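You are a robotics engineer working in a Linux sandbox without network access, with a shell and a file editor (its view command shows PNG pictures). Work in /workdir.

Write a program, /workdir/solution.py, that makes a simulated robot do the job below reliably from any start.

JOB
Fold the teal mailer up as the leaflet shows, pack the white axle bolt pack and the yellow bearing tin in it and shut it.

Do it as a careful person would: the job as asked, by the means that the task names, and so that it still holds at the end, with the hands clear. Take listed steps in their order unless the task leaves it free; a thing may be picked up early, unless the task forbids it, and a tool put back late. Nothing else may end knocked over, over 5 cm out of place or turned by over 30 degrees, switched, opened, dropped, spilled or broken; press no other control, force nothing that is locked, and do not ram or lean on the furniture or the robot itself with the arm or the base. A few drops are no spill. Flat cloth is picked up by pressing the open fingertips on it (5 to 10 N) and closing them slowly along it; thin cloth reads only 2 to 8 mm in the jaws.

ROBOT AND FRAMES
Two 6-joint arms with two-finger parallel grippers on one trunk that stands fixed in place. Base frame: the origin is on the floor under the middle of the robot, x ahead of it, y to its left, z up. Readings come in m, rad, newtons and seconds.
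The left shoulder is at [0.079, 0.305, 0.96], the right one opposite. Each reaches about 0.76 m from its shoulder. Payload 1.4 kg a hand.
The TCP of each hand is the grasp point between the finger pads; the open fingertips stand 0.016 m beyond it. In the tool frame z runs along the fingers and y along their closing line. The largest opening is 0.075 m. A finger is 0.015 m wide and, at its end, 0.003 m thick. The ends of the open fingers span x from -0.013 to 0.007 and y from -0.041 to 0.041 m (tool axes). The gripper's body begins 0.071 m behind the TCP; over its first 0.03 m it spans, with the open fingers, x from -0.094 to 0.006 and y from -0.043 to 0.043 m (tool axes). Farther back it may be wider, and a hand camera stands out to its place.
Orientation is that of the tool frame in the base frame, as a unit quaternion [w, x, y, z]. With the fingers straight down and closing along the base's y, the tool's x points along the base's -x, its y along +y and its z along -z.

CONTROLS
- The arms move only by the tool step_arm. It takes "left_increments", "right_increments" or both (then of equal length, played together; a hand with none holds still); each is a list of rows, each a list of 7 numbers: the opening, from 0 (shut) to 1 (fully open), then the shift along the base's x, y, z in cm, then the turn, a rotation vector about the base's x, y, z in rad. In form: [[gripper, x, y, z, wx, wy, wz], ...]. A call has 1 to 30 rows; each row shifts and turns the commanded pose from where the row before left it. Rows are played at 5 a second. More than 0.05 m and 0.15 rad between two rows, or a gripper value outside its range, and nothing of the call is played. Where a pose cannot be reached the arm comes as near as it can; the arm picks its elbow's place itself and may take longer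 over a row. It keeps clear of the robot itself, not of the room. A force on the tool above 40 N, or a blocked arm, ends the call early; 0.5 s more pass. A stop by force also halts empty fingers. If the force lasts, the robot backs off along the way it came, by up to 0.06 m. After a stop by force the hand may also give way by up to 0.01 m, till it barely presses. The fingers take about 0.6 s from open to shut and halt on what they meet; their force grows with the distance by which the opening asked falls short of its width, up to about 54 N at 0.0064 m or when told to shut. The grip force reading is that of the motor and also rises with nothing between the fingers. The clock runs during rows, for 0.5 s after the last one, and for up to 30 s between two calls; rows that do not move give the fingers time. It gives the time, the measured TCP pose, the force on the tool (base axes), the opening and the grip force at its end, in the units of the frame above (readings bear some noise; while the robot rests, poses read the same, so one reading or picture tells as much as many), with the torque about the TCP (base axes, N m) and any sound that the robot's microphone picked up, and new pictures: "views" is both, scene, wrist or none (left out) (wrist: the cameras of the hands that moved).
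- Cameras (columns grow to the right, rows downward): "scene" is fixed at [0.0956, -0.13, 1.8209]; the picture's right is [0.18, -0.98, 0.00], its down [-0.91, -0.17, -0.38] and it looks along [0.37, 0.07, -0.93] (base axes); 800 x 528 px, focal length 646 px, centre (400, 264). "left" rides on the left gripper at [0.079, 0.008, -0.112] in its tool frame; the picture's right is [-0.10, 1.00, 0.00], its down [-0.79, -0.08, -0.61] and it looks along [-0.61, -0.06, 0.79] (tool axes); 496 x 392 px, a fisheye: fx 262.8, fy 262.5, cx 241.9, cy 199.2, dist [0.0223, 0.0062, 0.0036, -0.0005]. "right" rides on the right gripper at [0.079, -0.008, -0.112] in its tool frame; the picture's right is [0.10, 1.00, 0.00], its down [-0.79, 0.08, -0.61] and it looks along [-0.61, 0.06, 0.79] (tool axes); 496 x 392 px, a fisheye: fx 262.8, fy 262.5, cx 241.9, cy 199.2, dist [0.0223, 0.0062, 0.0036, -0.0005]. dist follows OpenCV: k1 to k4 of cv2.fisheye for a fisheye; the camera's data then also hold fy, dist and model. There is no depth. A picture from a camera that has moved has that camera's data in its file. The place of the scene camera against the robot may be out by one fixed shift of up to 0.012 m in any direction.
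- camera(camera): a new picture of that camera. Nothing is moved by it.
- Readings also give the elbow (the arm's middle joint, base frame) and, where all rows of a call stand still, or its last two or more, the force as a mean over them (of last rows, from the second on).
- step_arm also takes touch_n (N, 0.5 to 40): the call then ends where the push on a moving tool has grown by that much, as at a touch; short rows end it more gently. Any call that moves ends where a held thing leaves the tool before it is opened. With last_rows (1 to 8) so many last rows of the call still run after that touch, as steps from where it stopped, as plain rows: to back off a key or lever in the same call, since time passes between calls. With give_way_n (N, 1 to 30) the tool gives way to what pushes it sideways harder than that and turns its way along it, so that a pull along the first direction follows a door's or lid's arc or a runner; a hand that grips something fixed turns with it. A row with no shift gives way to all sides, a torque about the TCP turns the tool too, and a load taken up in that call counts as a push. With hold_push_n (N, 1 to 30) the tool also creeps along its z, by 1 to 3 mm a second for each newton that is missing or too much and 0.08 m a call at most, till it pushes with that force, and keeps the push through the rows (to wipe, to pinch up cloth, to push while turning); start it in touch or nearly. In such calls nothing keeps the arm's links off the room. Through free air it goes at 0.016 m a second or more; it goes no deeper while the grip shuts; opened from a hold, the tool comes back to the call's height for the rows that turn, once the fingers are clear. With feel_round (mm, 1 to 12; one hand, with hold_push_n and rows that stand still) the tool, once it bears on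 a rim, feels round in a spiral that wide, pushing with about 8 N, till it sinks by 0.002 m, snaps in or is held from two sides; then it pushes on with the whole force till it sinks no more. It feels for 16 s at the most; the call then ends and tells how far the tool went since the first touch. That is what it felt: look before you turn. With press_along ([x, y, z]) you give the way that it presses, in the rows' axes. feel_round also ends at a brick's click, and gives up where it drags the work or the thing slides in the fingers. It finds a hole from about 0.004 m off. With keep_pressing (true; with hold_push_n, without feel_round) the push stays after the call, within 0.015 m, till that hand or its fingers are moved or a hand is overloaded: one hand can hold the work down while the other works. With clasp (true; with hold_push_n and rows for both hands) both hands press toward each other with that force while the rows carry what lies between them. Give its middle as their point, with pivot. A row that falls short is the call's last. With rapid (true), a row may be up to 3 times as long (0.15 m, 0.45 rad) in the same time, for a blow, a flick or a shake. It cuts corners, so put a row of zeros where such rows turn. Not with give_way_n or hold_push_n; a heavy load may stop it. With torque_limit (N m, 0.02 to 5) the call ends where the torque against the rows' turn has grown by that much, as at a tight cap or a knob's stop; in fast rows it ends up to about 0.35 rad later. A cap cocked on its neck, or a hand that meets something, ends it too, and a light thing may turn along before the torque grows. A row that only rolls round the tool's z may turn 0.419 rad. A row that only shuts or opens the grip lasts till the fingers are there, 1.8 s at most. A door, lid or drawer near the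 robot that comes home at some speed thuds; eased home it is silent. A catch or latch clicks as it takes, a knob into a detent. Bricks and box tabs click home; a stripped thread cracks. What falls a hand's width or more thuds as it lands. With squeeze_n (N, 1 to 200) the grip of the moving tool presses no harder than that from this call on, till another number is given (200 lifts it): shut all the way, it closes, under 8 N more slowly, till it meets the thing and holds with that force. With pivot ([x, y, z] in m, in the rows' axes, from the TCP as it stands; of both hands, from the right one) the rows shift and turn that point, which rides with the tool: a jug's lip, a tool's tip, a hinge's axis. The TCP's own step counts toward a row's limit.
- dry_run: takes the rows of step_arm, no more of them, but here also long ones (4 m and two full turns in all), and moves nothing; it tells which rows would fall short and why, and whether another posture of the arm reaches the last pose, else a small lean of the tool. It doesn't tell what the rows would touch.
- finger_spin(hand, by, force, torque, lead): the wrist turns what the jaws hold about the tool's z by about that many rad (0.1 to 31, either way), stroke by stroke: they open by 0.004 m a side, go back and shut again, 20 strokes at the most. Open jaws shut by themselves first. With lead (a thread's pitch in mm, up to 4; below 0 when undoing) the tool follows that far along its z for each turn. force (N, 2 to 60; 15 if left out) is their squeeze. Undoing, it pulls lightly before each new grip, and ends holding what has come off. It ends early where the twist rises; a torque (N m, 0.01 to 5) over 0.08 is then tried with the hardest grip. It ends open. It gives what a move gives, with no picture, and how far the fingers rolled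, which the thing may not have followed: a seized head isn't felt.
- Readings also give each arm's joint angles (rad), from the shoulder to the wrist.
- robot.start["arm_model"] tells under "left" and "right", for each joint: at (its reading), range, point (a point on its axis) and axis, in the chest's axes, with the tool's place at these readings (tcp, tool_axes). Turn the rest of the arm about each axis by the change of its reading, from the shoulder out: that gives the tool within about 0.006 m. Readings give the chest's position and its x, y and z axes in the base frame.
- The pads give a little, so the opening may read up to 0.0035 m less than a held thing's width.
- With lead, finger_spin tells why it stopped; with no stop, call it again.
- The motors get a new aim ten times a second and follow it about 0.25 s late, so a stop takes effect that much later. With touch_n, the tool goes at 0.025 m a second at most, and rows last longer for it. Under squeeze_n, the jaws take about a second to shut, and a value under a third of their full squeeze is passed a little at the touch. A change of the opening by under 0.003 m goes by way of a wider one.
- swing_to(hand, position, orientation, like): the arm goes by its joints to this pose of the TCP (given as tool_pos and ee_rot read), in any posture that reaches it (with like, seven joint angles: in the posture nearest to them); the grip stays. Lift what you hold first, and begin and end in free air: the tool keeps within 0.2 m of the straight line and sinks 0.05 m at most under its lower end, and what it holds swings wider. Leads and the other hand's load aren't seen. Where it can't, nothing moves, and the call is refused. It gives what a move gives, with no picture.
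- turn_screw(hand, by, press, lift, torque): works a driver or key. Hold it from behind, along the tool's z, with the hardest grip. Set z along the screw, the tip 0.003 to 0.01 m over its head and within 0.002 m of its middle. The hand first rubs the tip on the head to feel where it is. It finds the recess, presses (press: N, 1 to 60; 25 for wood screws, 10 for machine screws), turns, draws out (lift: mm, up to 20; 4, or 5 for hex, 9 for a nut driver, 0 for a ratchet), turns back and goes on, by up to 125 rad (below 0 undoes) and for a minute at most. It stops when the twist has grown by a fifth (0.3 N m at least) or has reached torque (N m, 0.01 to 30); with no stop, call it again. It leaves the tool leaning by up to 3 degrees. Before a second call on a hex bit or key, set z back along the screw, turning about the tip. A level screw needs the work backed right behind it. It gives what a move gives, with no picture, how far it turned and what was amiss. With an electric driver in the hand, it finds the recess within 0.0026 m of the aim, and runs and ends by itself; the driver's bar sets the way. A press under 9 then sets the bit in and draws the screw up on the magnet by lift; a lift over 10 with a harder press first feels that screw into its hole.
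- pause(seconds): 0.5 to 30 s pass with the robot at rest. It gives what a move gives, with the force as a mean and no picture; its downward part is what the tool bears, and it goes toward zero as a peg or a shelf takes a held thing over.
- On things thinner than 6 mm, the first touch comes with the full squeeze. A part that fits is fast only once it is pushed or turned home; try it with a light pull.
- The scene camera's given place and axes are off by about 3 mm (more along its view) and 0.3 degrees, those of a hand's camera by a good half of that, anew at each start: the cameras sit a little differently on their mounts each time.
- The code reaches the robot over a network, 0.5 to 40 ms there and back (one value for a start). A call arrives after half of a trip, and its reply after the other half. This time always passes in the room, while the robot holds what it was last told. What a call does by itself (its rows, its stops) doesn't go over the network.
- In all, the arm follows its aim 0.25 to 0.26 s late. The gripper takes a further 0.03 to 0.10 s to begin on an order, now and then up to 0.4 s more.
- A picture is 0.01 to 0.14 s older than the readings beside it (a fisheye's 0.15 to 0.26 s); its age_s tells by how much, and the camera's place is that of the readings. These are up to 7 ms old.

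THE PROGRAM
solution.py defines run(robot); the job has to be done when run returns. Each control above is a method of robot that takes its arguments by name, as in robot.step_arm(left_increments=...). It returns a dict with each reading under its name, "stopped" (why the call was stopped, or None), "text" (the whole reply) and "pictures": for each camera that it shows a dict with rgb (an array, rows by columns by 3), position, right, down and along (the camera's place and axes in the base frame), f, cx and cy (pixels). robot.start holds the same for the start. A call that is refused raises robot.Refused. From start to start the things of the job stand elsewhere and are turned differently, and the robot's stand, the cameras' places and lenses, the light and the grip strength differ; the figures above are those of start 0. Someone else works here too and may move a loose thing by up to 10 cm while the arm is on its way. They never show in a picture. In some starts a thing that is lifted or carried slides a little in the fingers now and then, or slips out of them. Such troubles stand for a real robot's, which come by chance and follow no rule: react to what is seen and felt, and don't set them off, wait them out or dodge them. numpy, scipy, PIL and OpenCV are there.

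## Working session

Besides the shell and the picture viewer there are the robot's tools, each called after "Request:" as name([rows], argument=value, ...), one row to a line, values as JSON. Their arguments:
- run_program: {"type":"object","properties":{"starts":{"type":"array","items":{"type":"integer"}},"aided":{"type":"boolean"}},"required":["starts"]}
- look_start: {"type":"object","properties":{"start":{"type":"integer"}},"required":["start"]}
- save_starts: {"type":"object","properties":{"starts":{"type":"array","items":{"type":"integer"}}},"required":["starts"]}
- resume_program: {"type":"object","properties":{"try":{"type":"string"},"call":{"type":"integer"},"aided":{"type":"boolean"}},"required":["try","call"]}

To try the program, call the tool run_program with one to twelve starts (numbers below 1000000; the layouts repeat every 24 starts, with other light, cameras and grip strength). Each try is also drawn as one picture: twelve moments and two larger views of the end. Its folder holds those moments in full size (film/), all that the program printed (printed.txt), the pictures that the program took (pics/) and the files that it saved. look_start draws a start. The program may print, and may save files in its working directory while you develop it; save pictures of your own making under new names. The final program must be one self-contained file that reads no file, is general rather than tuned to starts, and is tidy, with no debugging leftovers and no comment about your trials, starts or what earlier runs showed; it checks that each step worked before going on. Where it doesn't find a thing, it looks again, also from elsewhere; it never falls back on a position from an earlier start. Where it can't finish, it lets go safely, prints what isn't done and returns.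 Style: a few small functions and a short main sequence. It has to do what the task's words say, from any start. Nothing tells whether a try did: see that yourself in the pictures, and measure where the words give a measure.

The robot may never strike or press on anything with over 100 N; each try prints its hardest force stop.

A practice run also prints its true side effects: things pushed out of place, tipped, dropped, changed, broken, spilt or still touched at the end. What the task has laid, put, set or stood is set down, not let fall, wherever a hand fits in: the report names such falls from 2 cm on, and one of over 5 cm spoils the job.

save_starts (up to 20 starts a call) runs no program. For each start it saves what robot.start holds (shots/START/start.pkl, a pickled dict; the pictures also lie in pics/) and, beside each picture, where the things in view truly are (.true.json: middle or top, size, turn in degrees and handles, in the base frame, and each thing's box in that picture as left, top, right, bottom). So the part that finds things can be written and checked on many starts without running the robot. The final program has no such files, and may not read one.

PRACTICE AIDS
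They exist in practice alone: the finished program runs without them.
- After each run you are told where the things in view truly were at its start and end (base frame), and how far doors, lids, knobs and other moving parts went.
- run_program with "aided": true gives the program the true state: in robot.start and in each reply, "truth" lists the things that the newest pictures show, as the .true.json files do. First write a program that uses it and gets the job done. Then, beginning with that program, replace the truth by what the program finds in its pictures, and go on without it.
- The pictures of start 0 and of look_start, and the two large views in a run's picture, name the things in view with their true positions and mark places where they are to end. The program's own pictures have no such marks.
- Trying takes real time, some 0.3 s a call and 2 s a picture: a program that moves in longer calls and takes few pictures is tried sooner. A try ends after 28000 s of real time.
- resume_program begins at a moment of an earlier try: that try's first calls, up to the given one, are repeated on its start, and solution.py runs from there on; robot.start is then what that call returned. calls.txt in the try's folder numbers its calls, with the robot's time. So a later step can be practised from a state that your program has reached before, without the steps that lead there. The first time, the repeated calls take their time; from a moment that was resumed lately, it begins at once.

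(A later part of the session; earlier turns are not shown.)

```bash
cd /workdir && cat src/10_geometry.py src/20_arms.py
```

```text
import re
from typing import NamedTuple

import cv2
import numpy as np
from scipy.linalg import block_diag
from scipy.spatial.transform import Rotation

# Lengths are in mm and angles in degrees; only the Arms class speaks the robot's units.
# The box frame sits on the table under the middle of the mailer's floor:
# u runs to the right side wall, v to the lid, w up.
U, V, W = np.eye(3)
HANDS = ("left", "right")
SIDE = {"left": -1, "right": 1}
TABLE = 740.0
CARD = 3.0
JAW = 75.0
TIP = 16.0


# ---------------------------------------------------------------- geometry

def unit(v):
    v = np.asarray(v, float)
    return v / np.linalg.norm(v)


def sin(a):
    return np.sin(np.radians(a))


def cos(a):
    return np.cos(np.radians(a))


def wrap(a, period=360):
    return (a + period / 2) % period - period / 2


def pose(R=np.eye(3), p=(0, 0, 0)):
    T = np.eye(4)
    T[:3, :3], T[:3, 3] = R, p
    return T


def turn(axis, angle, about=(0, 0, 0)):
    """The rotation by angle round the line through about."""
    x, y, z = unit(axis)
    K = np.array([[0, -z, y], [z, 0, -x], [-y, x, 0]])
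    R = np.eye(3) + sin(angle) * K + (1 - cos(angle)) * K @ K
    return pose(R, about - R @ about)


def shift(*p):
    return pose(p=np.ravel(p))


def inverse(T):
    return pose(T[:3, :3].T, -T[:3, :3].T @ T[:3, 3])


def apply(T, points):
    return np.asarray(points, float) @ T[:3, :3].T + T[:3, 3]


def on_table(x, y, yaw):
    return shift(x, y, TABLE) @ turn(W, yaw)


def yaw_of(T):
    return np.degrees(np.arctan2(T[1, 0], T[0, 0]))


def rotvec(R):
    return Rotation.from_matrix(R[:3, :3]).as_rotvec()


def nudged(T, twist):
    """T shifted by twist[:3] and turned in place by the rotation vector twist[3:]."""
    return pose(Rotation.from_rotvec(twist[3:], degrees=True).as_matrix() @ T[:3, :3], T[:3, 3] + twist[:3])


def difference(A, B):
    """The twist that takes B to A."""
    return np.r_[A[:3, 3] - B[:3, 3], np.degrees(rotvec(A @ inverse(B)))]


# ---------------------------------------------------------------- the mailer

def mirrored(half):
    return half + [(-u, v) for u, v in half[::-1]]


def build_panels():
    """name: (parent, a point of the crease, the way outward, outline), all as the blank lies flat."""
    panels = {
        "floor": (None, (0, 0), (0, 1), mirrored([(98, -61.5), (98, 61.5)])),
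        "front": ("floor", (0, -61.5), (0, -1),
                  mirrored([(0.1, -110), (7.5, -113), (11, -120.5), (95, -120.5), (95, -61.5)])),
        "back": ("floor", (0, 61.5), (0, 1), mirrored([(95, 61.5), (95, 120.5)])),
        "lid": ("back", (0, 120.5), (0, 1), mirrored([(88.5, 120.5), (88.5, 240)])),
        "tuck": ("lid", (0, 240), (0, 1),
                 mirrored([(82.5, 240), (82.5, 273), (80, 282.5), (72.5, 290), (63, 292.5)])),
    }
    ear = [(95, 64.5), (152, 64.5), (152, 102), (129, 116), (95, 118.5)]
    wing = [(87, 122.5), (99, 127), (112, 138), (126, 154), (137.5, 175), (137.5, 217), (87, 234)]
    for side, s in SIDE.items():
        for name, parent, u0, outline in (
                ("front ear", "front", 95, [(u, -v) for u, v in ear]),
                ("back ear", "back", 95, ear),
                ("wing", "lid", 87, wing),
                ("outer", "floor", 98, [(98, -61.5), (157.3, -61.5), (157.3, 61.5), (98, 61.5)]),
                ("top", side + " outer", 157.3, [(157.3, -58.5), (164, -58.5), (164, 58.5), (157.3, 58.5)]),
                ("inner", side + " top", 164, [(164, -58), (221.5, -55), (221.5, 55), (164, 58)])):
            panels[f"{side} {name}"] = (parent, (s * u0, 0), (s, 0), [(s * u, v) for u, v in outline])
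    return panels


PANELS = build_panels()


def panel_poses(folds):
    """For each panel the map from the flat blank (w = 0 in the middle of the card) to the box frame."""
    poses = {"floor": shift(0, 0, CARD / 2)}
    for name, (parent, crease, out, _) in PANELS.items():
        if parent:
            poses[name] = poses[parent] @ turn((out[1], -out[0], 0), folds.get(name, 0), np.array([*crease, 0.]))
    return poses


# ---------------------------------------------------------------- the arms

JOINT_LOW = np.array([-2.58, -1.53, .035, -1.535, .035, -2.059])
JOINT_HIGH = np.array([3.01, 2.059, 3.05, 1.535, 3.106, 2.059])
JOINT_STIFFNESS = (80, 80, 70, 13, 12, 12)


def joints(hand, T):
    """The joint angles (rad) for a tool pose and the places of elbow and wrist, or None."""
    s, x, z = -SIDE[hand], T[:3, 0], T[:3, 2]
    upper, fore = 264.0, 252.2
    wrist, base = T[:3, 3] - 166 * z - 44.5 * x, np.array([60, 300 * s, 960.])
    swing = np.arctan2(wrist[1] - base[1], wrist[0] - base[0])
    out = np.array([np.cos(swing), np.sin(swing), 0])
    across = np.array([-out[1], out[0], 0])
    link = unit(z - across * (z @ across))
    knuckle, shoulder = wrist - 74 * link, base + 20 * out
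    reach, rise = (knuckle - shoulder) @ out, (knuckle - shoulder)[2]
    span = np.hypot(reach, rise)
    if span >= upper + fore:
        return None
    up = np.arctan2(rise, reach) + np.arccos(np.clip((upper ** 2 + span ** 2 - fore ** 2) / (2 * upper * span), -1, 1))
    elbow = shoulder + upper * (np.cos(up) * out + np.sin(up) * W)
    down = np.arctan2((knuckle - elbow)[2], (knuckle - elbow) @ out)
    x0 = np.cross(across, link)
    q = [-s * swing, np.pi / 2 - up, up - down + .2405,
         wrap(down - np.arctan2(link[2], link @ out), 2 * np.pi) - .2405,
         np.pi / 2 + s * np.arcsin(np.clip(z @ across, -1, 1)),
         -s * np.arctan2(x @ np.cross(z, x0), x @ x0)]
    return np.array(q), (elbow, knuckle, wrist)


def joint_room(hand, T):
    """How far (rad) the arm stays from its nearest joint limit at a tool pose."""
    found = joints(hand, T)
    return -9 if found is None else min((found[0] - JOINT_LOW).min(), (JOINT_HIGH - found[0]).min())


def joint_axes(hand, T):
    """Each joint's axis as (direction, point), from the shoulder to the wrist."""
    found = joints(hand, T)
    if found is None:
        return [(W, T[:3, 3])] * 6
    elbow, knuckle, wrist = found[1]
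    base = np.array([60, -300 * SIDE[hand], 960.])
    across = unit(np.cross(W, wrist - base))
    return [(W, base), (across, base), (across, elbow), (across, knuckle),
            (unit(np.cross(across, wrist - knuckle)), wrist), (T[:3, 2], wrist)]


def straining(hand, T, force, point):
    """What to command so that the soft arm stands at T and exerts force (N) at point."""
    twist = np.zeros(6)
    for (axis, origin), stiffness in zip(joint_axes(hand, T), JOINT_STIFFNESS):
        angle = np.cross(point - origin, force) @ axis / 1000 / stiffness
        twist += angle * np.r_[np.cross(axis, T[:3, 3] - origin), np.degrees(axis)]
    return nudged(T, twist)


def attitude(toward, lean, camera):
    """Fingers down, the hand leaning by lean to the azimuth toward, its camera to the azimuth camera."""
    upright = pose(np.array([[cos(camera), sin(camera), 0], [sin(camera), -cos(camera), 0], [0, 0, -1]]))
    return turn((-sin(toward), cos(toward), 0), lean) @ upright


def tip_at(point, A, offset=0.0):
    """The tool pose with attitude A whose fingertip, offset along the closing line, is at point."""
    return shift(point) @ A @ shift(0, -offset, -TIP)


class Stop(NamedTuple):
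    """A waypoint: the tool's pose, the opening, and the force (N) to exert at a point of the tool."""
    pose: np.ndarray
    opening: float = 0
    force: tuple = (0, 0, 0)
    point: tuple = (0, 0, TIP)

    def moved(self, T):
        return self._replace(pose=T @ self.pose, force=T[:3, :3] @ self.force)

    def plus(self, *force):
        return self._replace(force=np.add(self.force, force))

    def eased(self):
        return self._replace(force=(0, 0, 0))

    def raised(self, height):
        return self._replace(pose=shift(0, 0, height) @ self.pose, force=(0, 0, 0))

    def mirrored(self):
        flip_u, flip_y = np.diag([-1, 1, 1, 1]), np.diag([1, -1, 1, 1])
        return Stop(flip_u @ self.pose @ flip_y, self.opening, flip_u[:3, :3] @ self.force, flip_y[:3, :3] @ self.point)


def at(point, A, opening=0, finger=0, force=(0, 0, 0)):
    """The waypoint with a fingertip at point: finger is 1 or -1 along the closing line, or 0 for the middle."""
    offset = finger * opening / 2
    return Stop(tip_at(point, A, offset), opening, force, (0, offset, TIP))


def between(A, B, t):
    R = Rotation.from_rotvec(t * rotvec(B @ inverse(A))).as_matrix() @ A[:3, :3]
    return pose(R, A[:3, 3] + t * (B[:3, 3] - A[:3, 3]))


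class Arms:
    """Moves the hands along lists of (pose, opening) and keeps track of what was commanded."""

    def __init__(self, robot):
        self.robot, self.reply, self.resting, self.clicks = robot, robot.start, True, 0
        self.aim = {h: self.tool(h) for h in HANDS}
        self.opening = {h: min(JAW, self.width(h)) for h in HANDS}

    def tool(self, hand):
        w, x, y, z = self.reply[hand + "_ee_rot"]
        return pose(Rotation.from_quat([x, y, z, w]).as_matrix(), 1000 * np.array(self.reply[hand + "_tool_pos"]))

    def width(self, hand):
        return 1000 * self.reply[hand + "_width"]

    def push(self, hand):
        """The force (N) that the fingertips exert, from how far the joints have given way."""
        T = self.tool(hand)
        aimed, reached = joints(hand, self.aim[hand]), joints(hand, T)
        if aimed is None or reached is None:
            return np.zeros(3)
        tip = apply(T, (0, 0, TIP))
        levers = np.array([np.cross(axis, tip - origin) / 1000 for axis, origin in joint_axes(hand, T)])
        signs = SIDE[hand] ** np.array([1, 0, 0, 0, 1, 1])
        return np.linalg.lstsq(levers, JOINT_STIFFNESS * (aimed[0] - reached[0]) * signs, rcond=None)[0]

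    def rows(self, ways, step):
        """Cuts the ways into short steps; the hands pass their waypoints together."""
        rows = {h: [(self.aim[h], self.opening[h])] for h in ways}
        for i in range(max(map(len, ways.values()))):
            goals = {h: way[i] if i < len(way) else rows[h][-1] for h, way in ways.items()}
            legs = [difference(T, rows[h][-1][0]) for h, (T, _) in goals.items()]
            n = int(max(max(np.linalg.norm(d[:3]) / step, np.linalg.norm(d[3:]) / min(8, .38 * step)) for d in legs)) + 1
            for h, (T, opening) in goals.items():
                rows[h] += [(between(rows[h][-1][0], T, (k + 1) / n), opening) for k in range(n)]
        return {h: r[1:] for h, r in rows.items()}

    def increments(self, hand, rows):
        before = [self.aim[hand]] + [T for T, _ in rows]
        steps = [(difference(T, A), opening) for (T, opening), A in zip(rows, before)]
        return [[float(opening / JAW), *map(float, d[:3] / 10), *map(float, np.radians(d[3:]))] for d, opening in steps]

    def move(self, ways, step=35, **options):
        """Plays the ways, step mm a row; tells whether they were played to the end."""
        rows, retries = self.rows(ways, step), 3
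        while any(rows.values()):
            self.reply = self.robot.step_arm(**{h + "_increments": self.increments(h, r[:30]) for h, r in rows.items()},
                                             **options)
            text, self.resting = self.reply["text"], False
            self.clicks += text.count("click")
            cut = re.search(r"(?:stopped in|out of reach[^\n]*?) row (\d+)", text)
            played = int(cut.group(1)) if cut else 30
            lost = [h for h in rows if self.reply["stopped"] or f"{h} hand out of reach" in text]
            if "out of reach" in text:
                self.wait(.6)
            for h, r in rows.items():
                self.aim[h], self.opening[h] = r[:played][-1]
                rows[h] = r[played:]
            self.aim.update({h: self.tool(h) for h in lost})
            if lost:
                retries -= 1
                if retries < 0 or "left the tool" not in text:
                    return False
                rows = self.rows({h: r or [ways[h][-1]] for h, r in rows.items()}, step)
        return True

    def wait(self, seconds):
        self.reply, self.resting = self.robot.pause(seconds=seconds), True

    def settle(self):
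        if not self.resting:
            self.wait(.6)
```

```bash
cd /workdir && cat src/30_vision.py src/40_cell.py src/50_touch.py
```

```text
# ---------------------------------------------------------------- pictures

class View:
    """One picture with its camera."""

    def __init__(self, picture):
        self.camera = pose(np.c_[picture["right"], picture["down"], picture["along"]],
                           1000 * np.array(picture["position"]))
        self.focal = np.array([picture["f"], picture.get("fy", picture["f"])])
        self.centre = np.array([picture["cx"], picture["cy"]]) - .5
        self.lens = picture.get("dist")
        self.rgb = cv2.GaussianBlur(picture["rgb"].astype(np.float32), (0, 0), .7)
        r, g, b = np.moveaxis(self.rgb, 2, 0)
        self.teal = (g - r) / (g + r + 12)
        self.light = np.log(g + b + 12)
        self.hidden = np.zeros(g.shape, np.uint8)

    def bend(self, angle):
        k, t = self.lens, angle ** 2
        return angle * (1 + t * (k[0] + t * (k[1] + t * (k[2] + t * k[3]))))

    def pixels(self, points):
        q = apply(inverse(self.camera), points)
        if self.lens is None:
            return self.centre + self.focal * q[..., :2] / np.maximum(q[..., 2:], 1)
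        radius = np.linalg.norm(q[..., :2], axis=-1, keepdims=True) + 1e-9
        return self.centre + self.focal * q[..., :2] / radius * self.bend(np.arctan2(radius, q[..., 2:]))

    def rays(self, pixels):
        q = (np.asarray(pixels, float) - self.centre) / self.focal
        ahead = np.ones_like(q[..., :1])
        if self.lens is not None:
            angle = radius = np.linalg.norm(q, axis=-1, keepdims=True) + 1e-9
            for _ in range(5):
                angle = angle * radius / self.bend(angle)
            q, ahead = q / radius * np.sin(angle), np.cos(angle)
        return np.concatenate([q, ahead], -1) @ self.camera[:3, :3].T

    def sample(self, image, pixels, outside=0):
        at = np.asarray(pixels, np.float32).reshape(len(pixels), -1, 2)
        how = cv2.INTER_NEAREST if image.dtype == np.uint8 else cv2.INTER_LINEAR
        found = cv2.remap(image, at, None, how, borderMode=cv2.BORDER_CONSTANT, borderValue=outside)
        return found.reshape(np.shape(pixels)[:-1] + image.shape[2:])

    def hide(self, points):
        """Marks what lies behind the convex hull of the points as unknown."""
        points = points[apply(inverse(self.camera), points)[:, 2] > 5]
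        if len(points) > 2:
            cv2.fillConvexPoly(self.hidden, cv2.convexHull(np.int32(self.pixels(points).clip(-3000, 3000))), 1)


def block(x, y, z):
    return np.array([(a, b, c) for a in np.linspace(*x, 3) for b in np.linspace(*y, 3) for c in np.linspace(*z, 3)])


def hide_hand(view, hand, T, width, own):
    """Hides the hand and its arm in the view; own tells that the camera rides on this hand."""
    m = 1.5 if own else 8
    for s in (-1, 1):
        levels = [block((back - m, 6 + m), (s * (width / 2 - m), s * (width / 2 + thick + m)), (z + m, z + m))
                  for z, back, thick in ((16, -3, 1), (9, -11, 4), (-24, -38, 14), (-66, -97, 27))]
        for lower, upper in zip(levels, levels[1:]):
            view.hide(apply(T, np.vstack([lower, upper])))
    for y in range(-45, 45, 15):
        view.hide(apply(T, block((-100 - m, 6 + m), (y - m, y + 15 + m), (-100, -66 + m))))
    found = None if own else joints(hand, T)
    if found:
        elbow, knuckle, wrist = found[1]
        ball = block((-38, 38), (-38, 38), (-38, 38))
        view.hide(apply(T, block((-20, 105), (-25, 25), (-140, -95))))
        chain = [np.array([80, -300 * SIDE[hand], 960]), elbow, knuckle, wrist, apply(T, [-44, 0, -100])]
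        for a, b in zip(chain, chain[1:]):
            view.hide(np.vstack([a + ball, (a + b) / 2 + ball, b + ball]))


# ---------------------------------------------------------------- the mailer in pictures

NAMES = list(PANELS)


def build_outline(spacing=4.0):
    """Points along all panel borders: place, way along, way out, panel; and a map of the flat blank."""
    place, along, out, owner = [], [], [], []
    flat = np.full((1000, 1000), -1, np.int8)
    for k, (_, _, _, outline) in enumerate(PANELS.values()):
        corners = np.array(outline, float)
        cv2.fillPoly(flat, [np.int32(8 * (2 * corners + (500, 300)))], k, shift=3)
        hand = np.sign(cv2.contourArea(np.float32(corners), True))
        for a, b in zip(corners, np.roll(corners, -1, 0)):
            n = int(np.linalg.norm(b - a) / spacing)
            for t in (np.arange(n) + .5) / max(n, 1):
                d = unit(b - a)
                place.append([*(a + t * (b - a)), 0])
                along.append([*d, 0])
                out.append([hand * d[1], -hand * d[0], 0])
                owner.append(k)
    return np.array(place), np.array(along), np.array(out), np.array(owner), flat


EDGE_PLACE, EDGE_ALONG, EDGE_OUT, EDGE_OWNER, FLAT = build_outline()
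CARRIES = np.eye(len(NAMES), dtype=bool)
for child, name in enumerate(NAMES[1:], 1):
    CARRIES[:, child] |= CARRIES[:, NAMES.index(PANELS[name][0])]


def panel_at(places):
    """The panel at each place of the flat blank, or -1."""
    cell = np.rint((2 * places[:, :2] + (500, 300)).clip(0, 999)).astype(int)
    return FLAT[cell[:, 1], cell[:, 0]]


def placed_panels(view, box, folds):
    """The pose of each panel's face that is turned to the camera, and which face it is (1: inner)."""
    poses = [box @ T for T in panel_poses(folds).values()]
    faces = np.array([np.sign((view.camera[:3, 3] - T[:3, 3]) @ T[:3, 2]) for T in poses])
    return np.array([T @ shift(0, 0, f * CARD / 2) for T, f in zip(poses, faces)]), faces


def cast(view, poses, pixels):
    """The panel that each pixel shows, or -1."""
    rays = view.rays(pixels)
    seen, depth = np.full(len(rays), -1), np.full(len(rays), np.inf)
    for k, T in enumerate(poses):
        eye, way = apply(inverse(T), view.camera[:3, 3]), rays @ T[:3, :3]
        t = -eye[2] / np.where(way[:, 2] == 0, 1e-9, way[:, 2])
        hit = (t > 0) & (t < depth) & (panel_at(eye + t[:, None] * way) == k)
        seen[hit], depth[hit] = k, t[hit]
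    return seen


def visible_edges(view, box, folds):
    """The border points in sight: place, pixel, pixel normal, panel, and the panel beyond (-1: none)."""
    poses, faces = placed_panels(view, box, folds)
    R = poses[EDGE_OWNER, :3, :3]
    place = np.einsum("nij,nj->ni", R, EDGE_PLACE) + poses[EDGE_OWNER, :3, 3]
    pixel = view.pixels(place)
    along, out = (view.pixels(place + np.einsum("nij,nj->ni", R, way)) - pixel for way in (EDGE_ALONG, EDGE_OUT))
    normal = along[:, ::-1] * (1, -1) / (np.linalg.norm(along, axis=1, keepdims=True) + 1e-9)
    normal *= np.sign((normal * out).sum(1, keepdims=True))
    keep = view.sample(view.hidden, pixel, 1) == 0
    place, pixel, normal, owner = place[keep], pixel[keep], normal[keep], EDGE_OWNER[keep]
    if not keep.any():
        return place, pixel, normal, owner, owner
    inner, beyond, farther = cast(view, poses, np.vstack([pixel + d * normal for d in (-1.5, 2, 6)])).reshape(3, -1)
    beyond = np.where(beyond < 0, farther, beyond)
    facing = poses[:, :3, 2] * faces[:, None]
    alike = (beyond >= 0) & (faces[owner] == faces[beyond]) & ((facing[owner] * facing[beyond]).sum(1) > cos(25))
    keep = (inner == owner) & ~alike
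    return place[keep], pixel[keep], normal[keep], owner[keep], beyond[keep]


def edge_strengths(view, pixel, normal, beyond, reach):
    """How much each step along the normals, up to reach pixels, looks like the border: 0 to 1."""
    line = pixel[:, None] + np.arange(-reach - 3, reach + 4)[:, None] * normal[:, None]
    teal, light = view.sample(view.teal, line), view.sample(view.light, line)
    covered = view.sample(view.hidden, line, 1) > 0
    inside, outside = teal[:, :-6], teal[:, 6:]
    rim = (teal[:, 2:-4] - teal[:, 4:-2]) / .12 * (outside < .09)
    step = abs(light[:, 2:-4] - light[:, 4:-2] + light[:, 1:-5] - light[:, 5:-1]) / .4 * (outside > .09)
    strength = np.where(beyond[:, None] < 0, rim, step) * (inside > .12) * ~(covered[:, :-6] | covered[:, 6:])
    return strength.clip(0, None)


def find_edges(view, pixel, normal, beyond, reach):
    """How far along its normal each border point truly lies, and the trust in it."""
    strength = edge_strengths(view, pixel, normal, beyond, reach)
    steps = np.arange(-reach, reach + 1)
    peak = (strength >= np.roll(strength, 1, 1)) & (strength >= np.roll(strength, -1, 1))
    best = (np.minimum(strength, 1) * peak * (1 - .5 * abs(steps) / reach) + .01 * strength).argmax(1)
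    a, b, c = (strength[np.arange(len(best)), (best + d).clip(0, 2 * reach)] for d in (-1, 0, 1))
    offset = steps[best] + ((c - a) / (2 * np.maximum(2 * b - a - c, 1e-6))).clip(-.5, .5)
    return offset, np.where(b > .25, np.minimum(b, 1), 0) * np.where(beyond < 0, 1, .5)


def fit_mailer(view, box, folds, spread, loose, reaches=(30, 20, 14, 9, 6, 4, 3, 3)):
    """Draws the model onto the picture's edges.

    spread is the covariance of the box's shift and turn, loose tells how far each crease may be off.
    Gives the box, the folds, the share of outline points that fit, and what the picture tells of the box.
    """
    folds, creases = dict(folds), [NAMES.index(n) for n in loose]
    prior = block_diag(np.linalg.inv(spread), *[d ** -2. for d in loose.values()])
    moved = np.zeros(len(prior))
    for reach in reaches:
        place, pixel, normal, owner, beyond = visible_edges(view, box, folds)
        if len(place) < 12:
            return box, folds, 0.0, np.zeros((6, 6))
        offset, trust = find_edges(view, pixel, normal, beyond, reach)
        trust = trust * np.where(beyond < 0, 1, min(1, (6 / reach) ** 2))
        pull = np.stack([((view.pixels(place + e) - pixel) * normal).sum(1) for e in np.eye(3)], 1)
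        columns = [pull, np.radians(np.cross(place - box[:3, 3], pull))]
        poses = panel_poses(folds)
        for k in creases:
            _, crease, out, _ = PANELS[NAMES[k]]
            T = box @ poses[NAMES[k]]
            swing = np.cross(T[:3, :3] @ (out[1], -out[0], 0), place - apply(T, [*crease, 0]))
            columns.append(np.radians((swing * pull).sum(1) * CARRIES[k, owner])[:, None])
        J, change = np.hstack(columns), np.zeros(len(prior))
        for scale in np.geomspace(reach, max(reach / 5, .8), 6):
            weight = trust / (1 + ((offset - J @ change) / scale) ** 2) ** 2 / (3 * scale) ** 2
            known = (J.T * weight) @ J + prior
            change = np.linalg.solve(known, (J.T * weight) @ offset - prior @ moved)
        moved += change
        box = nudged(box, change[:6])
        for k, d in zip(creases, change[6:]):
            folds[NAMES[k]] = folds.get(NAMES[k], 0) + d
    fits = (trust > 0) & (abs(offset - J @ change) < 1.6)
    share = fits[beyond < 0].sum() / ((beyond < 0).sum() + 10)
    return box, folds, share, np.linalg.inv(np.linalg.inv(known)[:6, :6]) - prior[:6, :6]


# ---------------------------------------------------------------- what is known of hands and mailer

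# One Kalman filter holds each arm's errors (joint zeros, foot, camera seat) and the mailer's x, y and yaw.
ARM_SPREAD = [.6, .6, .8, 3.5, 2.5, 4.5, 12, 12, 8, 2, 2, 2]
PART = {"left": slice(0, 12), "right": slice(12, 24)}
PICTURE_NOISE = np.diag([1, 1, 1, .3, .3, .3]) ** 2


class Cell:
    """The robot and the mailer: moves in true poses and learns from every hand picture."""

    def __init__(self, arms):
        self.arms, self.folds = arms, {}
        self.state = np.zeros(27)
        self.spread = np.diag(np.array(2 * ARM_SPREAD + [20, 20, 3], float) ** 2)
        for hand in HANDS:
            T = tip_at((400, -200 * SIDE[hand], 850), attitude(0, 0, 180))
            self.learn(self.effect(hand, T, T[:3, 3])[:3], np.zeros(3), np.eye(3) / 5 ** 2)

    @property
    def box(self):
        return on_table(*self.state[24:])

    def effect(self, hand, T, about):
        """How the arm's errors shift and turn the hand's camera round a point."""
        H = np.zeros((6, 27))
        turns = [np.r_[np.radians(np.cross(axis, about - point)), axis] for axis, point in joint_axes(hand, T)]
        H[:, PART[hand]] = np.c_[np.transpose(turns), np.eye(6, 3), np.r_[T[:3, :3], np.zeros((3, 3))]]
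        return H

    def learn(self, H, miss, known):
        gain = self.spread @ H.T @ np.linalg.solve(known @ H @ self.spread @ H.T + np.eye(len(H)), known)
        self.state = self.state + gain @ miss
        self.spread = self.spread - gain @ H @ self.spread

    def truly(self, hand, T):
        """Where the tool is when it reads T."""
        errors = self.state[PART[hand]]
        for (axis, point), angle in list(zip(joint_axes(hand, T), errors))[::-1]:
            T = turn(axis, angle, point) @ T
        return shift(errors[6:9]) @ T

    def reading_for(self, hand, wanted):
        T = wanted
        for _ in range(3):
            T = nudged(T, difference(wanted, self.truly(hand, T)))
        return T

    def tool(self, hand):
        return self.truly(hand, self.arms.tool(hand))

    def command(self, hand, stop):
        T = self.reading_for(hand, stop.pose)
        return straining(hand, T, stop.force, apply(T, stop.point)), stop.opening

    def go(self, ways, step=35, frame=None, **options):
        """Moves the hands along lists of waypoints, which are given in the box frame."""
        frame = self.box if frame is None else frame
        return self.arms.move({h: [self.command(h, stop.moved(frame)) for stop in way] for h, way in ways.items()},
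                              step, **options)

    def grip(self, hand, opening, **options):
        self.arms.move({hand: [(self.arms.aim[hand], opening)]}, **options)

    def view(self, camera):
        self.arms.settle()
        view = View(self.arms.robot.camera(camera=camera)["pictures"][camera])
        if camera in HANDS:
            read = self.arms.tool(camera)
            view.camera = self.tool(camera) @ shift(self.state[PART[camera]][9:]) @ inverse(read) @ view.camera
        for hand in HANDS:
            hide_hand(view, hand, self.tool(hand), self.arms.width(hand), hand == camera)
        return view

    def disturbed(self, distance, angle):
        self.spread[24:, 24:] += np.diag([distance, distance, angle]) ** 2

    def look(self, hand, loose={}):
        """Fits the mailer in the hand's picture; gives the share of its outline that fits."""
        view, box = self.view(hand), self.box
        H = -self.effect(hand, self.arms.tool(hand), box[:3, 3])
        H[(0, 1, 5), (24, 25, 26)] = 1
        expected = H @ self.spread @ H.T + 6 * PICTURE_NOISE
        seen, folds, share, known = fit_mailer(view, box, self.folds, expected, loose)
        self.note(view, seen, folds, share)
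        if share > .5:
            whole = difference(seen, box)
            miss = whole + np.linalg.solve(known + 1e-6 * np.eye(6), np.linalg.solve(expected, whole))
            self.learn(H, miss, np.linalg.solve(known @ PICTURE_NOISE + np.eye(6), known))
            self.folds = folds
        return share

    def note(self, view, seen, folds, share):
        pass


# ---------------------------------------------------------------- fingers on card

def finger_corners(opening, finger):
    """Points along the edges of one finger, or of both for finger 0, in the tool frame."""
    up = np.arange(0, 61, 2.)
    back, thick = (np.interp(up, (0, 10, 20, 40, 60), t) for t in ((-4, -13, -22, -38, -58), (3, 5, 7, 11, 17)))
    sides = [s * (opening / 2 + thick) for s in (-1, 1)] if finger == 0 else \
        [finger * (opening / 2 + t) for t in (0 * thick, thick)]
    return np.vstack([np.c_[x, y, TIP - up] for x in (back, 0 * up + 6) for y in sides])


def pushing(panel, folds, place, A, opening=0, finger=0, newtons=0, gap=0):
    """The waypoint at which a finger rests against a panel's outer face, its tip at that place of the blank."""
    T, tip = panel_poses(folds)[panel], np.array([0, finger * opening / 2, TIP])
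    corners = finger_corners(opening, finger)
    local = apply(A, corners - tip) @ T[:3, :3] + (*place, 0)
    height = np.where(panel_at(local) >= 0, local[:, 2], -99)
    point = apply(T, (*place, -CARD / 2 - gap - height.max()))
    return Stop(shift(point - apply(A, tip)) @ A, opening, newtons * T[:3, 2], corners[height.argmax()])


def scooping(panel, folds, place, A, opening, finger, depth, newtons):
    """The waypoint at which a panel's edge lies on the pad, depth from the fingertip."""
    T = panel_poses(folds)[panel]
    contact, normal = np.array([0, finger * opening / 2, TIP - depth]), -finger * A[:3, 1]
    force = normal * newtons / max(normal @ T[:3, 2], .6)
    return Stop(shift(apply(T, (*place, -CARD / 2)) - apply(A, contact)) @ A, opening, force, contact)


def holding(place, A, opening=0, newtons=20):
    """The waypoint at which the fingertips press the card onto the table."""
    lowest = apply(A, finger_corners(opening, 0) - (0, 0, TIP))[:, 2].min()
    return at((*place, CARD - lowest), A, opening, 0, (0, 0, -newtons))


def press_down(cell, hand, hold):
    cell.go({hand: [hold.raised(10)]})
    cell.go({hand: [hold.raised(-2), hold]}, step=8)


def lift_off(cell, hand, hold, height=90):
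    cell.go({hand: [hold.raised(-2), hold.raised(height)]}, step=20)
```

```bash
cd /workdir && cat src/60_fold.py src/70_shut.py
```

```text
# ---------------------------------------------------------------- folding

def pry_front(cell):
    """Pinches the front wall between its edge and the floor and rocks it up, which leaves a gap under it."""
    upright, toe = attitude(-90, 2.3, 0), np.array([40, -52, CARD])

    def rocked(angle, width, opening, newtons, lever):
        T = turn(U, -angle, toe) @ tip_at(toe, upright, -width / 2)
        return Stop(T, opening, (0, 0, -newtons), (0, lever, TIP))

    cell.go({"right": [rocked(0, 73, 73, 0, 0).raised(h) for h in (50, 10)]})
    cell.look("right")
    cell.go({"right": [rocked(0, 73, 73, 0, 0), rocked(0, 73, 73, 22, -8)]}, step=8)
    cell.say("pressed", ["right"], ["front"], -1, "right")  # dev
    cell.go({"right": [rocked(0, 71, 0, 22, -8)] * 7}, squeeze_n=14)
    cell.say("shut", ["right"], ["front"], -1, "right")  # dev
    cell.go({"right": [rocked(26, 69, 0, 22, -36)] * 6}, step=5)
    cell.say("rocked", ["right"], ["front"], -1, "right")  # dev
    cell.go({"right": [rocked(26, 75, 75, 22, -36)] * 2 + [rocked(26, 75, 75, 0, 0), rocked(5, 75, 75, 0, 0).raised(30)]},
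            squeeze_n=200)
    cell.say("free", ["right"], ["front"], -1, "right")  # dev


def front_ways():
    hold = holding((-52, 5), attitude(180, 35, -110), 0, 16)
    scoop = attitude(-80, 38, 0)
    entry = [at((22, -132, w), scoop, 40, 1) for w in (40, 9)] + [at((22, -111, 8), scoop, 40, 1)]
    arc = [scooping("front", {"front": a}, (22, -120.5), scoop, 40, 1, 11, 5) for a in (22, 36, 50)]
    arc += [pushing("front", {"front": a}, (22, -108), attitude(toward, lean, 0), 40, 1, newtons)
            for a, toward, lean, newtons in ((65, -80, 38, 6), (82, -65, 36, 6), (100, -50, 32, 6), (120, -35, 29, 6),
                                             (136, -25, 28, 7), (146, -25, 28, 12))]
    return hold, entry, arc


def fold_front(cell):
    hold, entry, arc = front_ways()
    cell.go({"left": [hold.raised(70)], "right": entry[:1]})
    press_down(cell, "left", hold)
    cell.go({"right": entry[1:] + arc}, step=8)
    cell.arms.wait(15)
    cell.say("held", HANDS, ["front"], 1, "right")  # dev
    cell.go({"right": [stop.eased() for stop in arc[-2:2:-1]] + [arc[3].raised(70)]}, step=10)
    cell.folds["front"] = 88
    lift_off(cell, "left", hold)


def sided(hand, *stops):
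    """Waypoints laid out for the right hand on the right side, for this hand on its own side."""
    return [stop if hand == "right" else stop.mirrored() for stop in stops]


def gripping_front(hand, angle):
    """The waypoint at which the fingers hold the front wall beside the notch."""
    T = turn(U, 90 - angle, np.array([0, -61.5, CARD / 2]))
    return sided(hand, at((45, -61.5, 30), attitude(0, 30, 0)).moved(T))[0]


def take_front(cell, hand):
    grip = gripping_front(hand, cell.folds["front"])
    cell.go({hand: [grip._replace(opening=36).raised(h) for h in (75, 0)]})
    cell.grip(hand, 0)
    return grip


BESIDE = at((170, -40, 120), attitude(-10, 25, -45), 36)


def stand_by(cell):
    cell.go({hand: sided(hand, BESIDE) for hand in HANDS})


def let_go(cell, hand, grip, height=70):
    grasp = grip._replace(opening=36)
    cell.go({hand: [grip, grasp, grasp, grasp.raised(height)]})


def slide_to(cell, hand, grip, *place):
    """Slides the gripped mailer over the table to x, y and yaw."""
    cell.go({hand: [grip.raised(2)]}, step=20, frame=on_table(*place))
    cell.state[24:] = place
    cell.disturbed(4, 2)
    cell.look(hand, {"front": 4})


ROD = attitude(0, 70, -90)


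def behind_lid(angle, newtons, radius=130, A=ROD, u=82):
    """The waypoint at which the right hand's shut fingers, coming from the side, bear on the back of the lid."""
    stop = at((u, 61.5 + radius * cos(angle), radius * sin(angle)), A)
    return stop.plus(0, -newtons * sin(angle), newtons * cos(angle))


def raise_back(cell):
    """Tilts the blank by its front wall to get a finger under the lid, then lifts the back wall by it."""
    hold = holding((-20, 22), attitude(228, 28, 180), 0, 13)
    grip = take_front(cell, "left")
    slide_to(cell, "left", grip, 400, 20, -107)
    cell.go({"left": [grip.moved(turn(V, -12, np.array([-221.5, 0, 0])))],
             "right": [at((180, 190, w), ROD) for w in (70, 23)]}, step=15)
    cell.go({"right": [at((78, 190, 23), ROD)]}, step=15)
    cell.say("under", HANDS, ["front", "back"], 0, "right")  # dev
    cell.go({"left": [grip.raised(4)]}, step=8)
    cell.say("down", HANDS, ["front", "back", "lid", "right wing"], 0, "right")  # dev
    let_go(cell, "left", grip.raised(4))
    cell.say("free", HANDS, ["front", "back", "lid", "right wing"], 0, "right")  # dev
    cell.go({"left": [hold.raised(80), hold.raised(25)]})
    cell.go({"left": [hold.raised(-2), hold], "right": [behind_lid(11, 1)]}, step=6)
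    cell.say("hold", HANDS, ["front", "back", "lid", "right wing"], 0, "right")  # dev
    for stop in [behind_lid(a, n) for a, n in ((28, 2), (46, 2.3), (64, 2.3), (82, 2.3))]:
        cell.go({"right": [stop]}, step=10)
        cell.say(f"{apply(stop.pose, (0, 0, TIP)).round()} {stop.force.round(1)}", ["right"], ["back", "lid", "right wing"], 0, "scene")  # dev
    cell.arms.wait(3)
    cell.go({"right": [behind_lid(a, 0) for a in (60, 30)]}, step=12)
    cell.folds["back"] = 42
    lift_off(cell, "left", hold)
    cell.say("relaxed", HANDS, ["back", "lid", "right wing"], 0, "scene")  # dev


def fold_back(cell):
    hold = holding((-198, -5), attitude(190, 38, 190), 75, 16)
    cell.go({"left": [hold.raised(90)]})
    press_down(cell, "left", hold)
    arc = [behind_lid(a, n, r, attitude(0, lean, -90), 76).plus(0, 0, -1.5 * (80 < a < 130)) for a, n, r, lean in (
        (30, 0, 110, 70), (50, .5, 100, 70), (72, 2, 95, 68), (92, 3, 90, 65), (112, 3.4, 85, 60), (130, 4, 80, 55), (146, 8, 76, 52))]
    cell.go({"right": arc[:-2]}, step=10)
    for stop in arc[-2:]:
        cell.go({"right": [stop]}, step=10)
        cell.say(f"{apply(stop.pose, (0, 0, TIP)).round()} {stop.force.round(1)}", ["right"], ["back", "lid", "right wing", "right back ear", "front"], 0, "right")  # dev
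    cell.arms.wait(15)
    cell.say("held", HANDS, ["back", "lid", "right wing", "left wing", "right back ear", "front"], 0, "scene")  # dev
    away = behind_lid(72, 0, 95)
    cell.go({"right": [stop.eased() for stop in arc[:2:-1]] + [away, away.moved(shift(110, 0, 20))]}, step=15)
    cell.folds["back"] = 88
    lift_off(cell, "left", hold)


def nudge_back(cell, hand):
    """Drags the back wall upright again by its ear's upper edge; the crease's friction keeps it there."""
    A = attitude(-55, 54, -140)
    path = [at((87, v, w), A, force=force) for v, w, force in (
        (20, 80, (0, 0, 0)), (50, 68, (0, 0, 0)), (50, 54, (0, 0, -3)), (30, 47, (0, -1.5, -3.5)), (22, 68, (0, 0, 0)))]
    cell.go({hand: sided(hand, path[0].moved(shift(70, 0, 0)), *path[:2])})
    cell.go({hand: sided(hand, *path[2:])}, step=8)
    cell.go({hand: sided(hand, path[-1].moved(shift(110, -20, 10)))})


def ear_push(ear, wall, wall_angle, angle, newtons):
    if wall == "front":
        place, A = (137, -84), attitude(5, 45, 5)
    else:
        place, A = (139, 84), attitude(*(np.interp(angle, (10, 90, 130), t) for t in ((-25, -25, -38), (55, 56, 65), (-120, -120, -120))))
    return pushing(ear, {wall: wall_angle, ear: angle}, place, A, 0, 0, newtons)


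def fold_ear(cell, hand, wall, wall_angle):
    """Sweeps an ear round till it nearly lies against its wall, from where it springs back to square."""
    ear = f"right {wall} ear"
    start = cell.folds.get(f"{hand} {wall} ear", 0) - 22
    entry = ear_push(ear, wall, wall_angle, start, 0)
    sweep = [ear_push(ear, wall, wall_angle - (wall == 'back') * max(0, a - 100) / 4, a, min(2, (a - start) / 30))
             for a in np.arange(152, start, -20)[::-1]]
    cell.go({hand: sided(hand, entry.moved(shift(45, 0, 40)), entry.moved(shift(35, 0, 0)), entry)})
    cell.go({hand: sided(hand, *sweep)}, step=10)
    cell.arms.wait(10)
    cell.say("held", [hand], [wall, f"{hand} {wall} ear"], 0, hand)  # dev
    back = [ear_push(ear, wall, wall_angle, a, 0) for a in (140, 110, 75)]
    cell.go({hand: sided(hand, *back, back[-1].moved(shift(70, 0, 50)))}, step=20)
    cell.folds[f"{hand} {wall} ear"] = 90
    cell.say("free", [hand], [wall, f"{hand} {wall} ear"], 0, hand)  # dev


def side_folds(outer, over):
    return {"right outer": outer, "right top": over / 2, "right inner": over / 2}


def side_attitude(lean):
    return turn(U, 24) @ attitude(0, lean, -90)


def side_push(outer, over, lean, opening, newtons, reach=203):
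    """The waypoint at which the inner finger pushes on the inner wall."""
    return pushing("right inner", side_folds(outer, over), (reach, -22), side_attitude(lean), opening, 1, newtons)


def rolling(over):
    """The waypoint at which the inner finger has turned the inner wall by over, the other one backing the outer wall."""
    top = min(90, .7 * over)
    T = panel_poses({"right outer": 90, "right top": top, "right inner": over - top})["right inner"]
    inner, outer = apply(T, (204, -22, -CARD / 2)), np.array([100.5, -22, 22])
    gap = inner - outer
    A = side_attitude(np.degrees(np.arctan2(gap[2], -gap[0])) * np.clip((185 - over) / 40, 0, 1) - np.clip(over - 150, 0, 10))
    return at(inner, A, np.linalg.norm(gap), 1, (2.5 * T[:3, 0] + 4 * T[:3, 2]) * np.clip((175 - over) / 80, 0, 1))


def seat_tabs(cell, hand):
    """Pinches the double wall and rocks the hand inward, which draws the inner wall down until its tabs click."""
    before = cell.arms.clicks
    for lean, push in ((-8, 0), (-16, 5), (4, 0), (-20, 8), (4, 0), (-24, 12)):
        cell.go({hand: sided(hand, *[at((94, -22, 22), side_attitude(lean), 0, 0, (0, 0, -push))] * 4)}, step=8)
        cell.say(f"seat {lean}", [hand], [hand + n for n in (" outer", " top", " inner")], SIDE[hand], hand)  # dev
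        if cell.arms.clicks >= before + 2:
            break
    grasp = at((94, -22, 22), side_attitude(0))
    cell.go({hand: sided(hand, grasp, *[grasp._replace(opening=34).raised(h) for h in (0, 0, 90)])})
    return cell.arms.clicks > before


def fold_side(cell, hand):
    other = HANDS[hand == "left"]
    grip = gripping_front(other, 88)
    pivot = -SIDE[hand] * (98 if cell.folds.get(other + " outer") else 221.5)
    tilt = np.degrees(42 / (221.5 + abs(pivot)))
    cell.go({other: [grip.moved(turn(V, -SIDE[hand] * tilt, np.array([pivot, 0, 0])))],
             hand: sided(hand, at((255, -22, 60), side_attitude(52)), at((255, -22, 16), side_attitude(52)))}, step=20)
    cell.go({hand: sided(hand, at((188, -22, 16), side_attitude(52)))}, step=15)
    cell.say("under", HANDS, None, 0, hand)  # dev
    cell.go({other: [grip, grip.plus(0, 0, -12)]}, step=8)
    names = [hand + n for n in (" outer", " top", " inner", " front ear", " back ear")] + ["back", "front"]  # dev
    cell.say("down", HANDS, names, 0, hand)  # dev
    cell.go({hand: sided(hand, *[side_push(*stage) for stage in (
        (22, 15, 52, 0, 1), (48, 18, 52, 0, 1.5), (72, 18, 52, 0, 1.8), (90, 25, 52, 30, 2.5), (91, 58, 48, 62, 3.5))])}, step=10)
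    cell.say("up", [hand], names, SIDE[hand], hand)  # dev
    cell.go({hand: sided(hand, *map(rolling, (85, 105, 125, 145, 160, 160)))}, step=6)
    cell.say("rolled", [hand], names, SIDE[hand], hand)  # dev
    seat_tabs(cell, hand)
    cell.folds.update({hand + " outer": 90, hand + " top": 82, hand + " inner": 98})
    cell.say("free", [hand], names, SIDE[hand], hand)  # dev


def build_side(cell, hand):
    other = HANDS[hand == "left"]
    grip = take_front(cell, other)
    slide_to(cell, other, grip, 400, 0, -90)
    grip = gripping_front(other, 88)
    cell.go({other: [grip, grip.plus(0, 0, -12)]}, step=8)
    cell.disturbed(3, 1)
    cell.folds["front"] = 88
    cell.look(hand, {"front": 2, "back": 4, hand + " front ear": 6, hand + " back ear": 6})
    fold_ear(cell, hand, "front", 88)
    fold_ear(cell, hand, "back", cell.folds["back"])
    nudge_back(cell, hand)
    cell.say("ears", HANDS, None, 0, "scene")  # dev
    fold_side(cell, hand)
    let_go(cell, other, grip)
    stand_by(cell)


# ---------------------------------------------------------------- shutting

UPRIGHT = {"back": 90}


def turning(panel, grip, angle, lid=0):
    """The waypoint at which a grip on a panel of the upright lid has folded that panel by angle."""
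    folded = panel_poses({**UPRIGHT, "lid": lid, panel: angle})[panel]
    return grip.moved(folded @ inverse(panel_poses(UPRIGHT)[panel]))


def withdrawn(stop, distance, opening):
    return Stop(stop.pose @ shift(0, 0, -distance), opening)


def curling(angle, gap=0):
    """The waypoint at which one fingertip has folded the wing by angle, the other one backing the lid."""
    T = panel_poses({**UPRIGHT, "right wing": angle})["right wing"]
    tip = apply(T, (124, 192, -CARD / 2 - gap))
    opening = 63 - tip[1] + np.interp(angle, (105, 140), (16, 0))
    return at(tip, attitude(0, 58, 0), opening, 1, T[:3, 2] * np.interp(angle, (55, 90, 120, 160), (0, 3, 4, 2)) * (1, .5, 0))


def fold_wing(cell, hand):
    """Turns a wing halfway in a pinch, then squeezes it toward the lid, from where it springs back to square."""
    grip = at((112, 61.5, 132), attitude(0, 55, 0))
    arc = [turning("right wing", grip, a) for a in range(0, 106, 15)]
    cell.go({hand: sided(hand, withdrawn(grip, 55, 50), withdrawn(grip, 0, 50))})
    cell.grip(hand, 0)
    names = [hand + " wing", "lid", "back", "tuck"]  # dev
    cell.say("pinched", [hand], names, 0, hand)  # dev
    cell.go({hand: sided(hand, *arc, arc[-1], arc[-1], arc[-1])}, step=20)
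    cell.say("turned", HANDS, names, 0, hand)  # dev
    entry = curling(50, 12)
    cell.go({hand: sided(hand, *arc[6:3:-1], *[withdrawn(arc[4], d, 30) for d in (0, 0, 50)], withdrawn(entry, 45, entry.opening), entry)}, step=25)
    cell.say("entry", [hand], names, SIDE[hand], hand)  # dev
    for angles in ((60, 80, 100), (120, 140), (160, 160)):
        cell.go({hand: sided(hand, *map(curling, angles))}, step=8)
        cell.say(f"{angles}", [hand], names, SIDE[hand], hand)  # dev
    cell.arms.wait(10)
    away = curling(80, 8).eased()
    cell.go({hand: sided(hand, *[curling(a).eased() for a in (140, 120, 100)], away, withdrawn(away, 70, away.opening))}, step=15)
    cell.folds[hand + " wing"] = 92
    cell.say("free", [hand], names, 0, hand)  # dev


def crease_tuck(cell):
    """Bends the tuck flap only so far that it keeps the spring which will hold the lid shut."""
    grip = at((56, 61.5, 203), attitude(0, 26, 0))
    arc = [turning("tuck", grip, a, 2 - a / 25) for a in range(0, 97, 16)]
    around = withdrawn(grip, 0, 56)
    cell.go({"right": [around.moved(shift(90, 0, 0)), around]})
    cell.grip("right", 0)
    cell.go({"right": arc}, step=18)
    cell.arms.wait(8)
    cell.say("turned", HANDS, ["tuck", "lid", "back"], 0, "right")  # dev
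    loose = turning("tuck", grip, 58, 4)
    cell.go({"right": [loose] + [withdrawn(loose, d, 30) for d in (0, 0, 45)]}, step=20)
    cell.folds["tuck"] = 56
    cell.say("free", HANDS, ["tuck", "lid", "back"], 0, "right")  # dev


def fork(lid, tuck, press=0, opening=None, tilt=None):
    """The waypoint at which one fingertip lies on the lid and the other on the tuck flap, astride their crease."""
    poses = panel_poses({**UPRIGHT, "lid": lid, "tuck": tuck})
    rear, front = apply(poses["lid"], (25, 208, -CARD / 2)), apply(poses["tuck"], (25, 269, -CARD / 2))
    chord = front - rear
    tilt = np.degrees(np.arctan2(-chord[2], -chord[1])) if tilt is None else tilt
    stop = at(rear, turn(U, tilt) @ attitude(0, 22, 0), opening or np.linalg.norm(chord), -1, (0, 0, -press))
    return stop._replace(point=(0, 0, TIP))


def pinch_corner(cell):
    names = ["tuck", "lid", "back", "front", "left wing", "right wing"]  # dev
    entry = fork(-8, 56, 0, JAW, -62)
    cell.go({"right": [fork(0, 56, 0, JAW, -20).moved(shift(150, -10, 20)), entry.moved(shift(110, 0, 0)), entry]})
    cell.say("entry", ["right"], names, -1, "right")  # dev
    for stop in (fork(9, 56, 0, JAW, -58), fork(9, 70, 1.5), fork(10, 90, 3), fork(12, 108, 4)):
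        cell.go({"right": [stop, stop]}, step=6)
        cell.say(f"{apply(stop.pose, (0, -stop.opening / 2, TIP)).round()} {stop.opening:.0f}", ["right"], names, -1, "right")  # dev


def tuck_in(cell):
    names = ["tuck", "lid", "back", "front", "left wing", "right wing"]  # dev
    for stop in [fork(lid, tuck, press) for lid, tuck, press in ((25, 112, 4), (40, 114, 3.5), (55, 114, 3), (65, 114, 3), (73, 112, 3))] + \
            [fork(75, 100, 3, 50, 10), fork(82, 95, 5, 60, 0), fork(90, 90, 7, 60, 0)]:
        cell.go({"right": [stop, stop]}, step=6)
        cell.say(f"{apply(stop.pose, (0, -stop.opening / 2, TIP)).round()} {stop.opening:.0f}", ["right"], names, -1, "right")  # dev
    cell.arms.wait(15)
    cell.go({"right": [stop.eased(), stop.raised(70)]}, step=10)
    cell.folds.update(lid=90, tuck=90)
    cell.say("shut", ["right"], names, 0, "right")  # dev


def shut(cell):
    for hand, other in (HANDS, HANDS[::-1]):
        grip = take_front(cell, other)
        slide_to(cell, other, grip, 410, 20 * SIDE[hand], -90 - 15 * SIDE[hand])
        cell.go({other: [grip, grip.plus(0, 0, -10)]}, step=8)
        fold_wing(cell, hand)
        if hand == "right":
            crease_tuck(cell)
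            pinch_corner(cell)
        let_go(cell, other, grip, 40)
        cell.go({other: sided(other, BESIDE)} if hand == "right" else {h: sided(h, BESIDE) for h in HANDS})
    tuck_in(cell)
    stand_by(cell)
```

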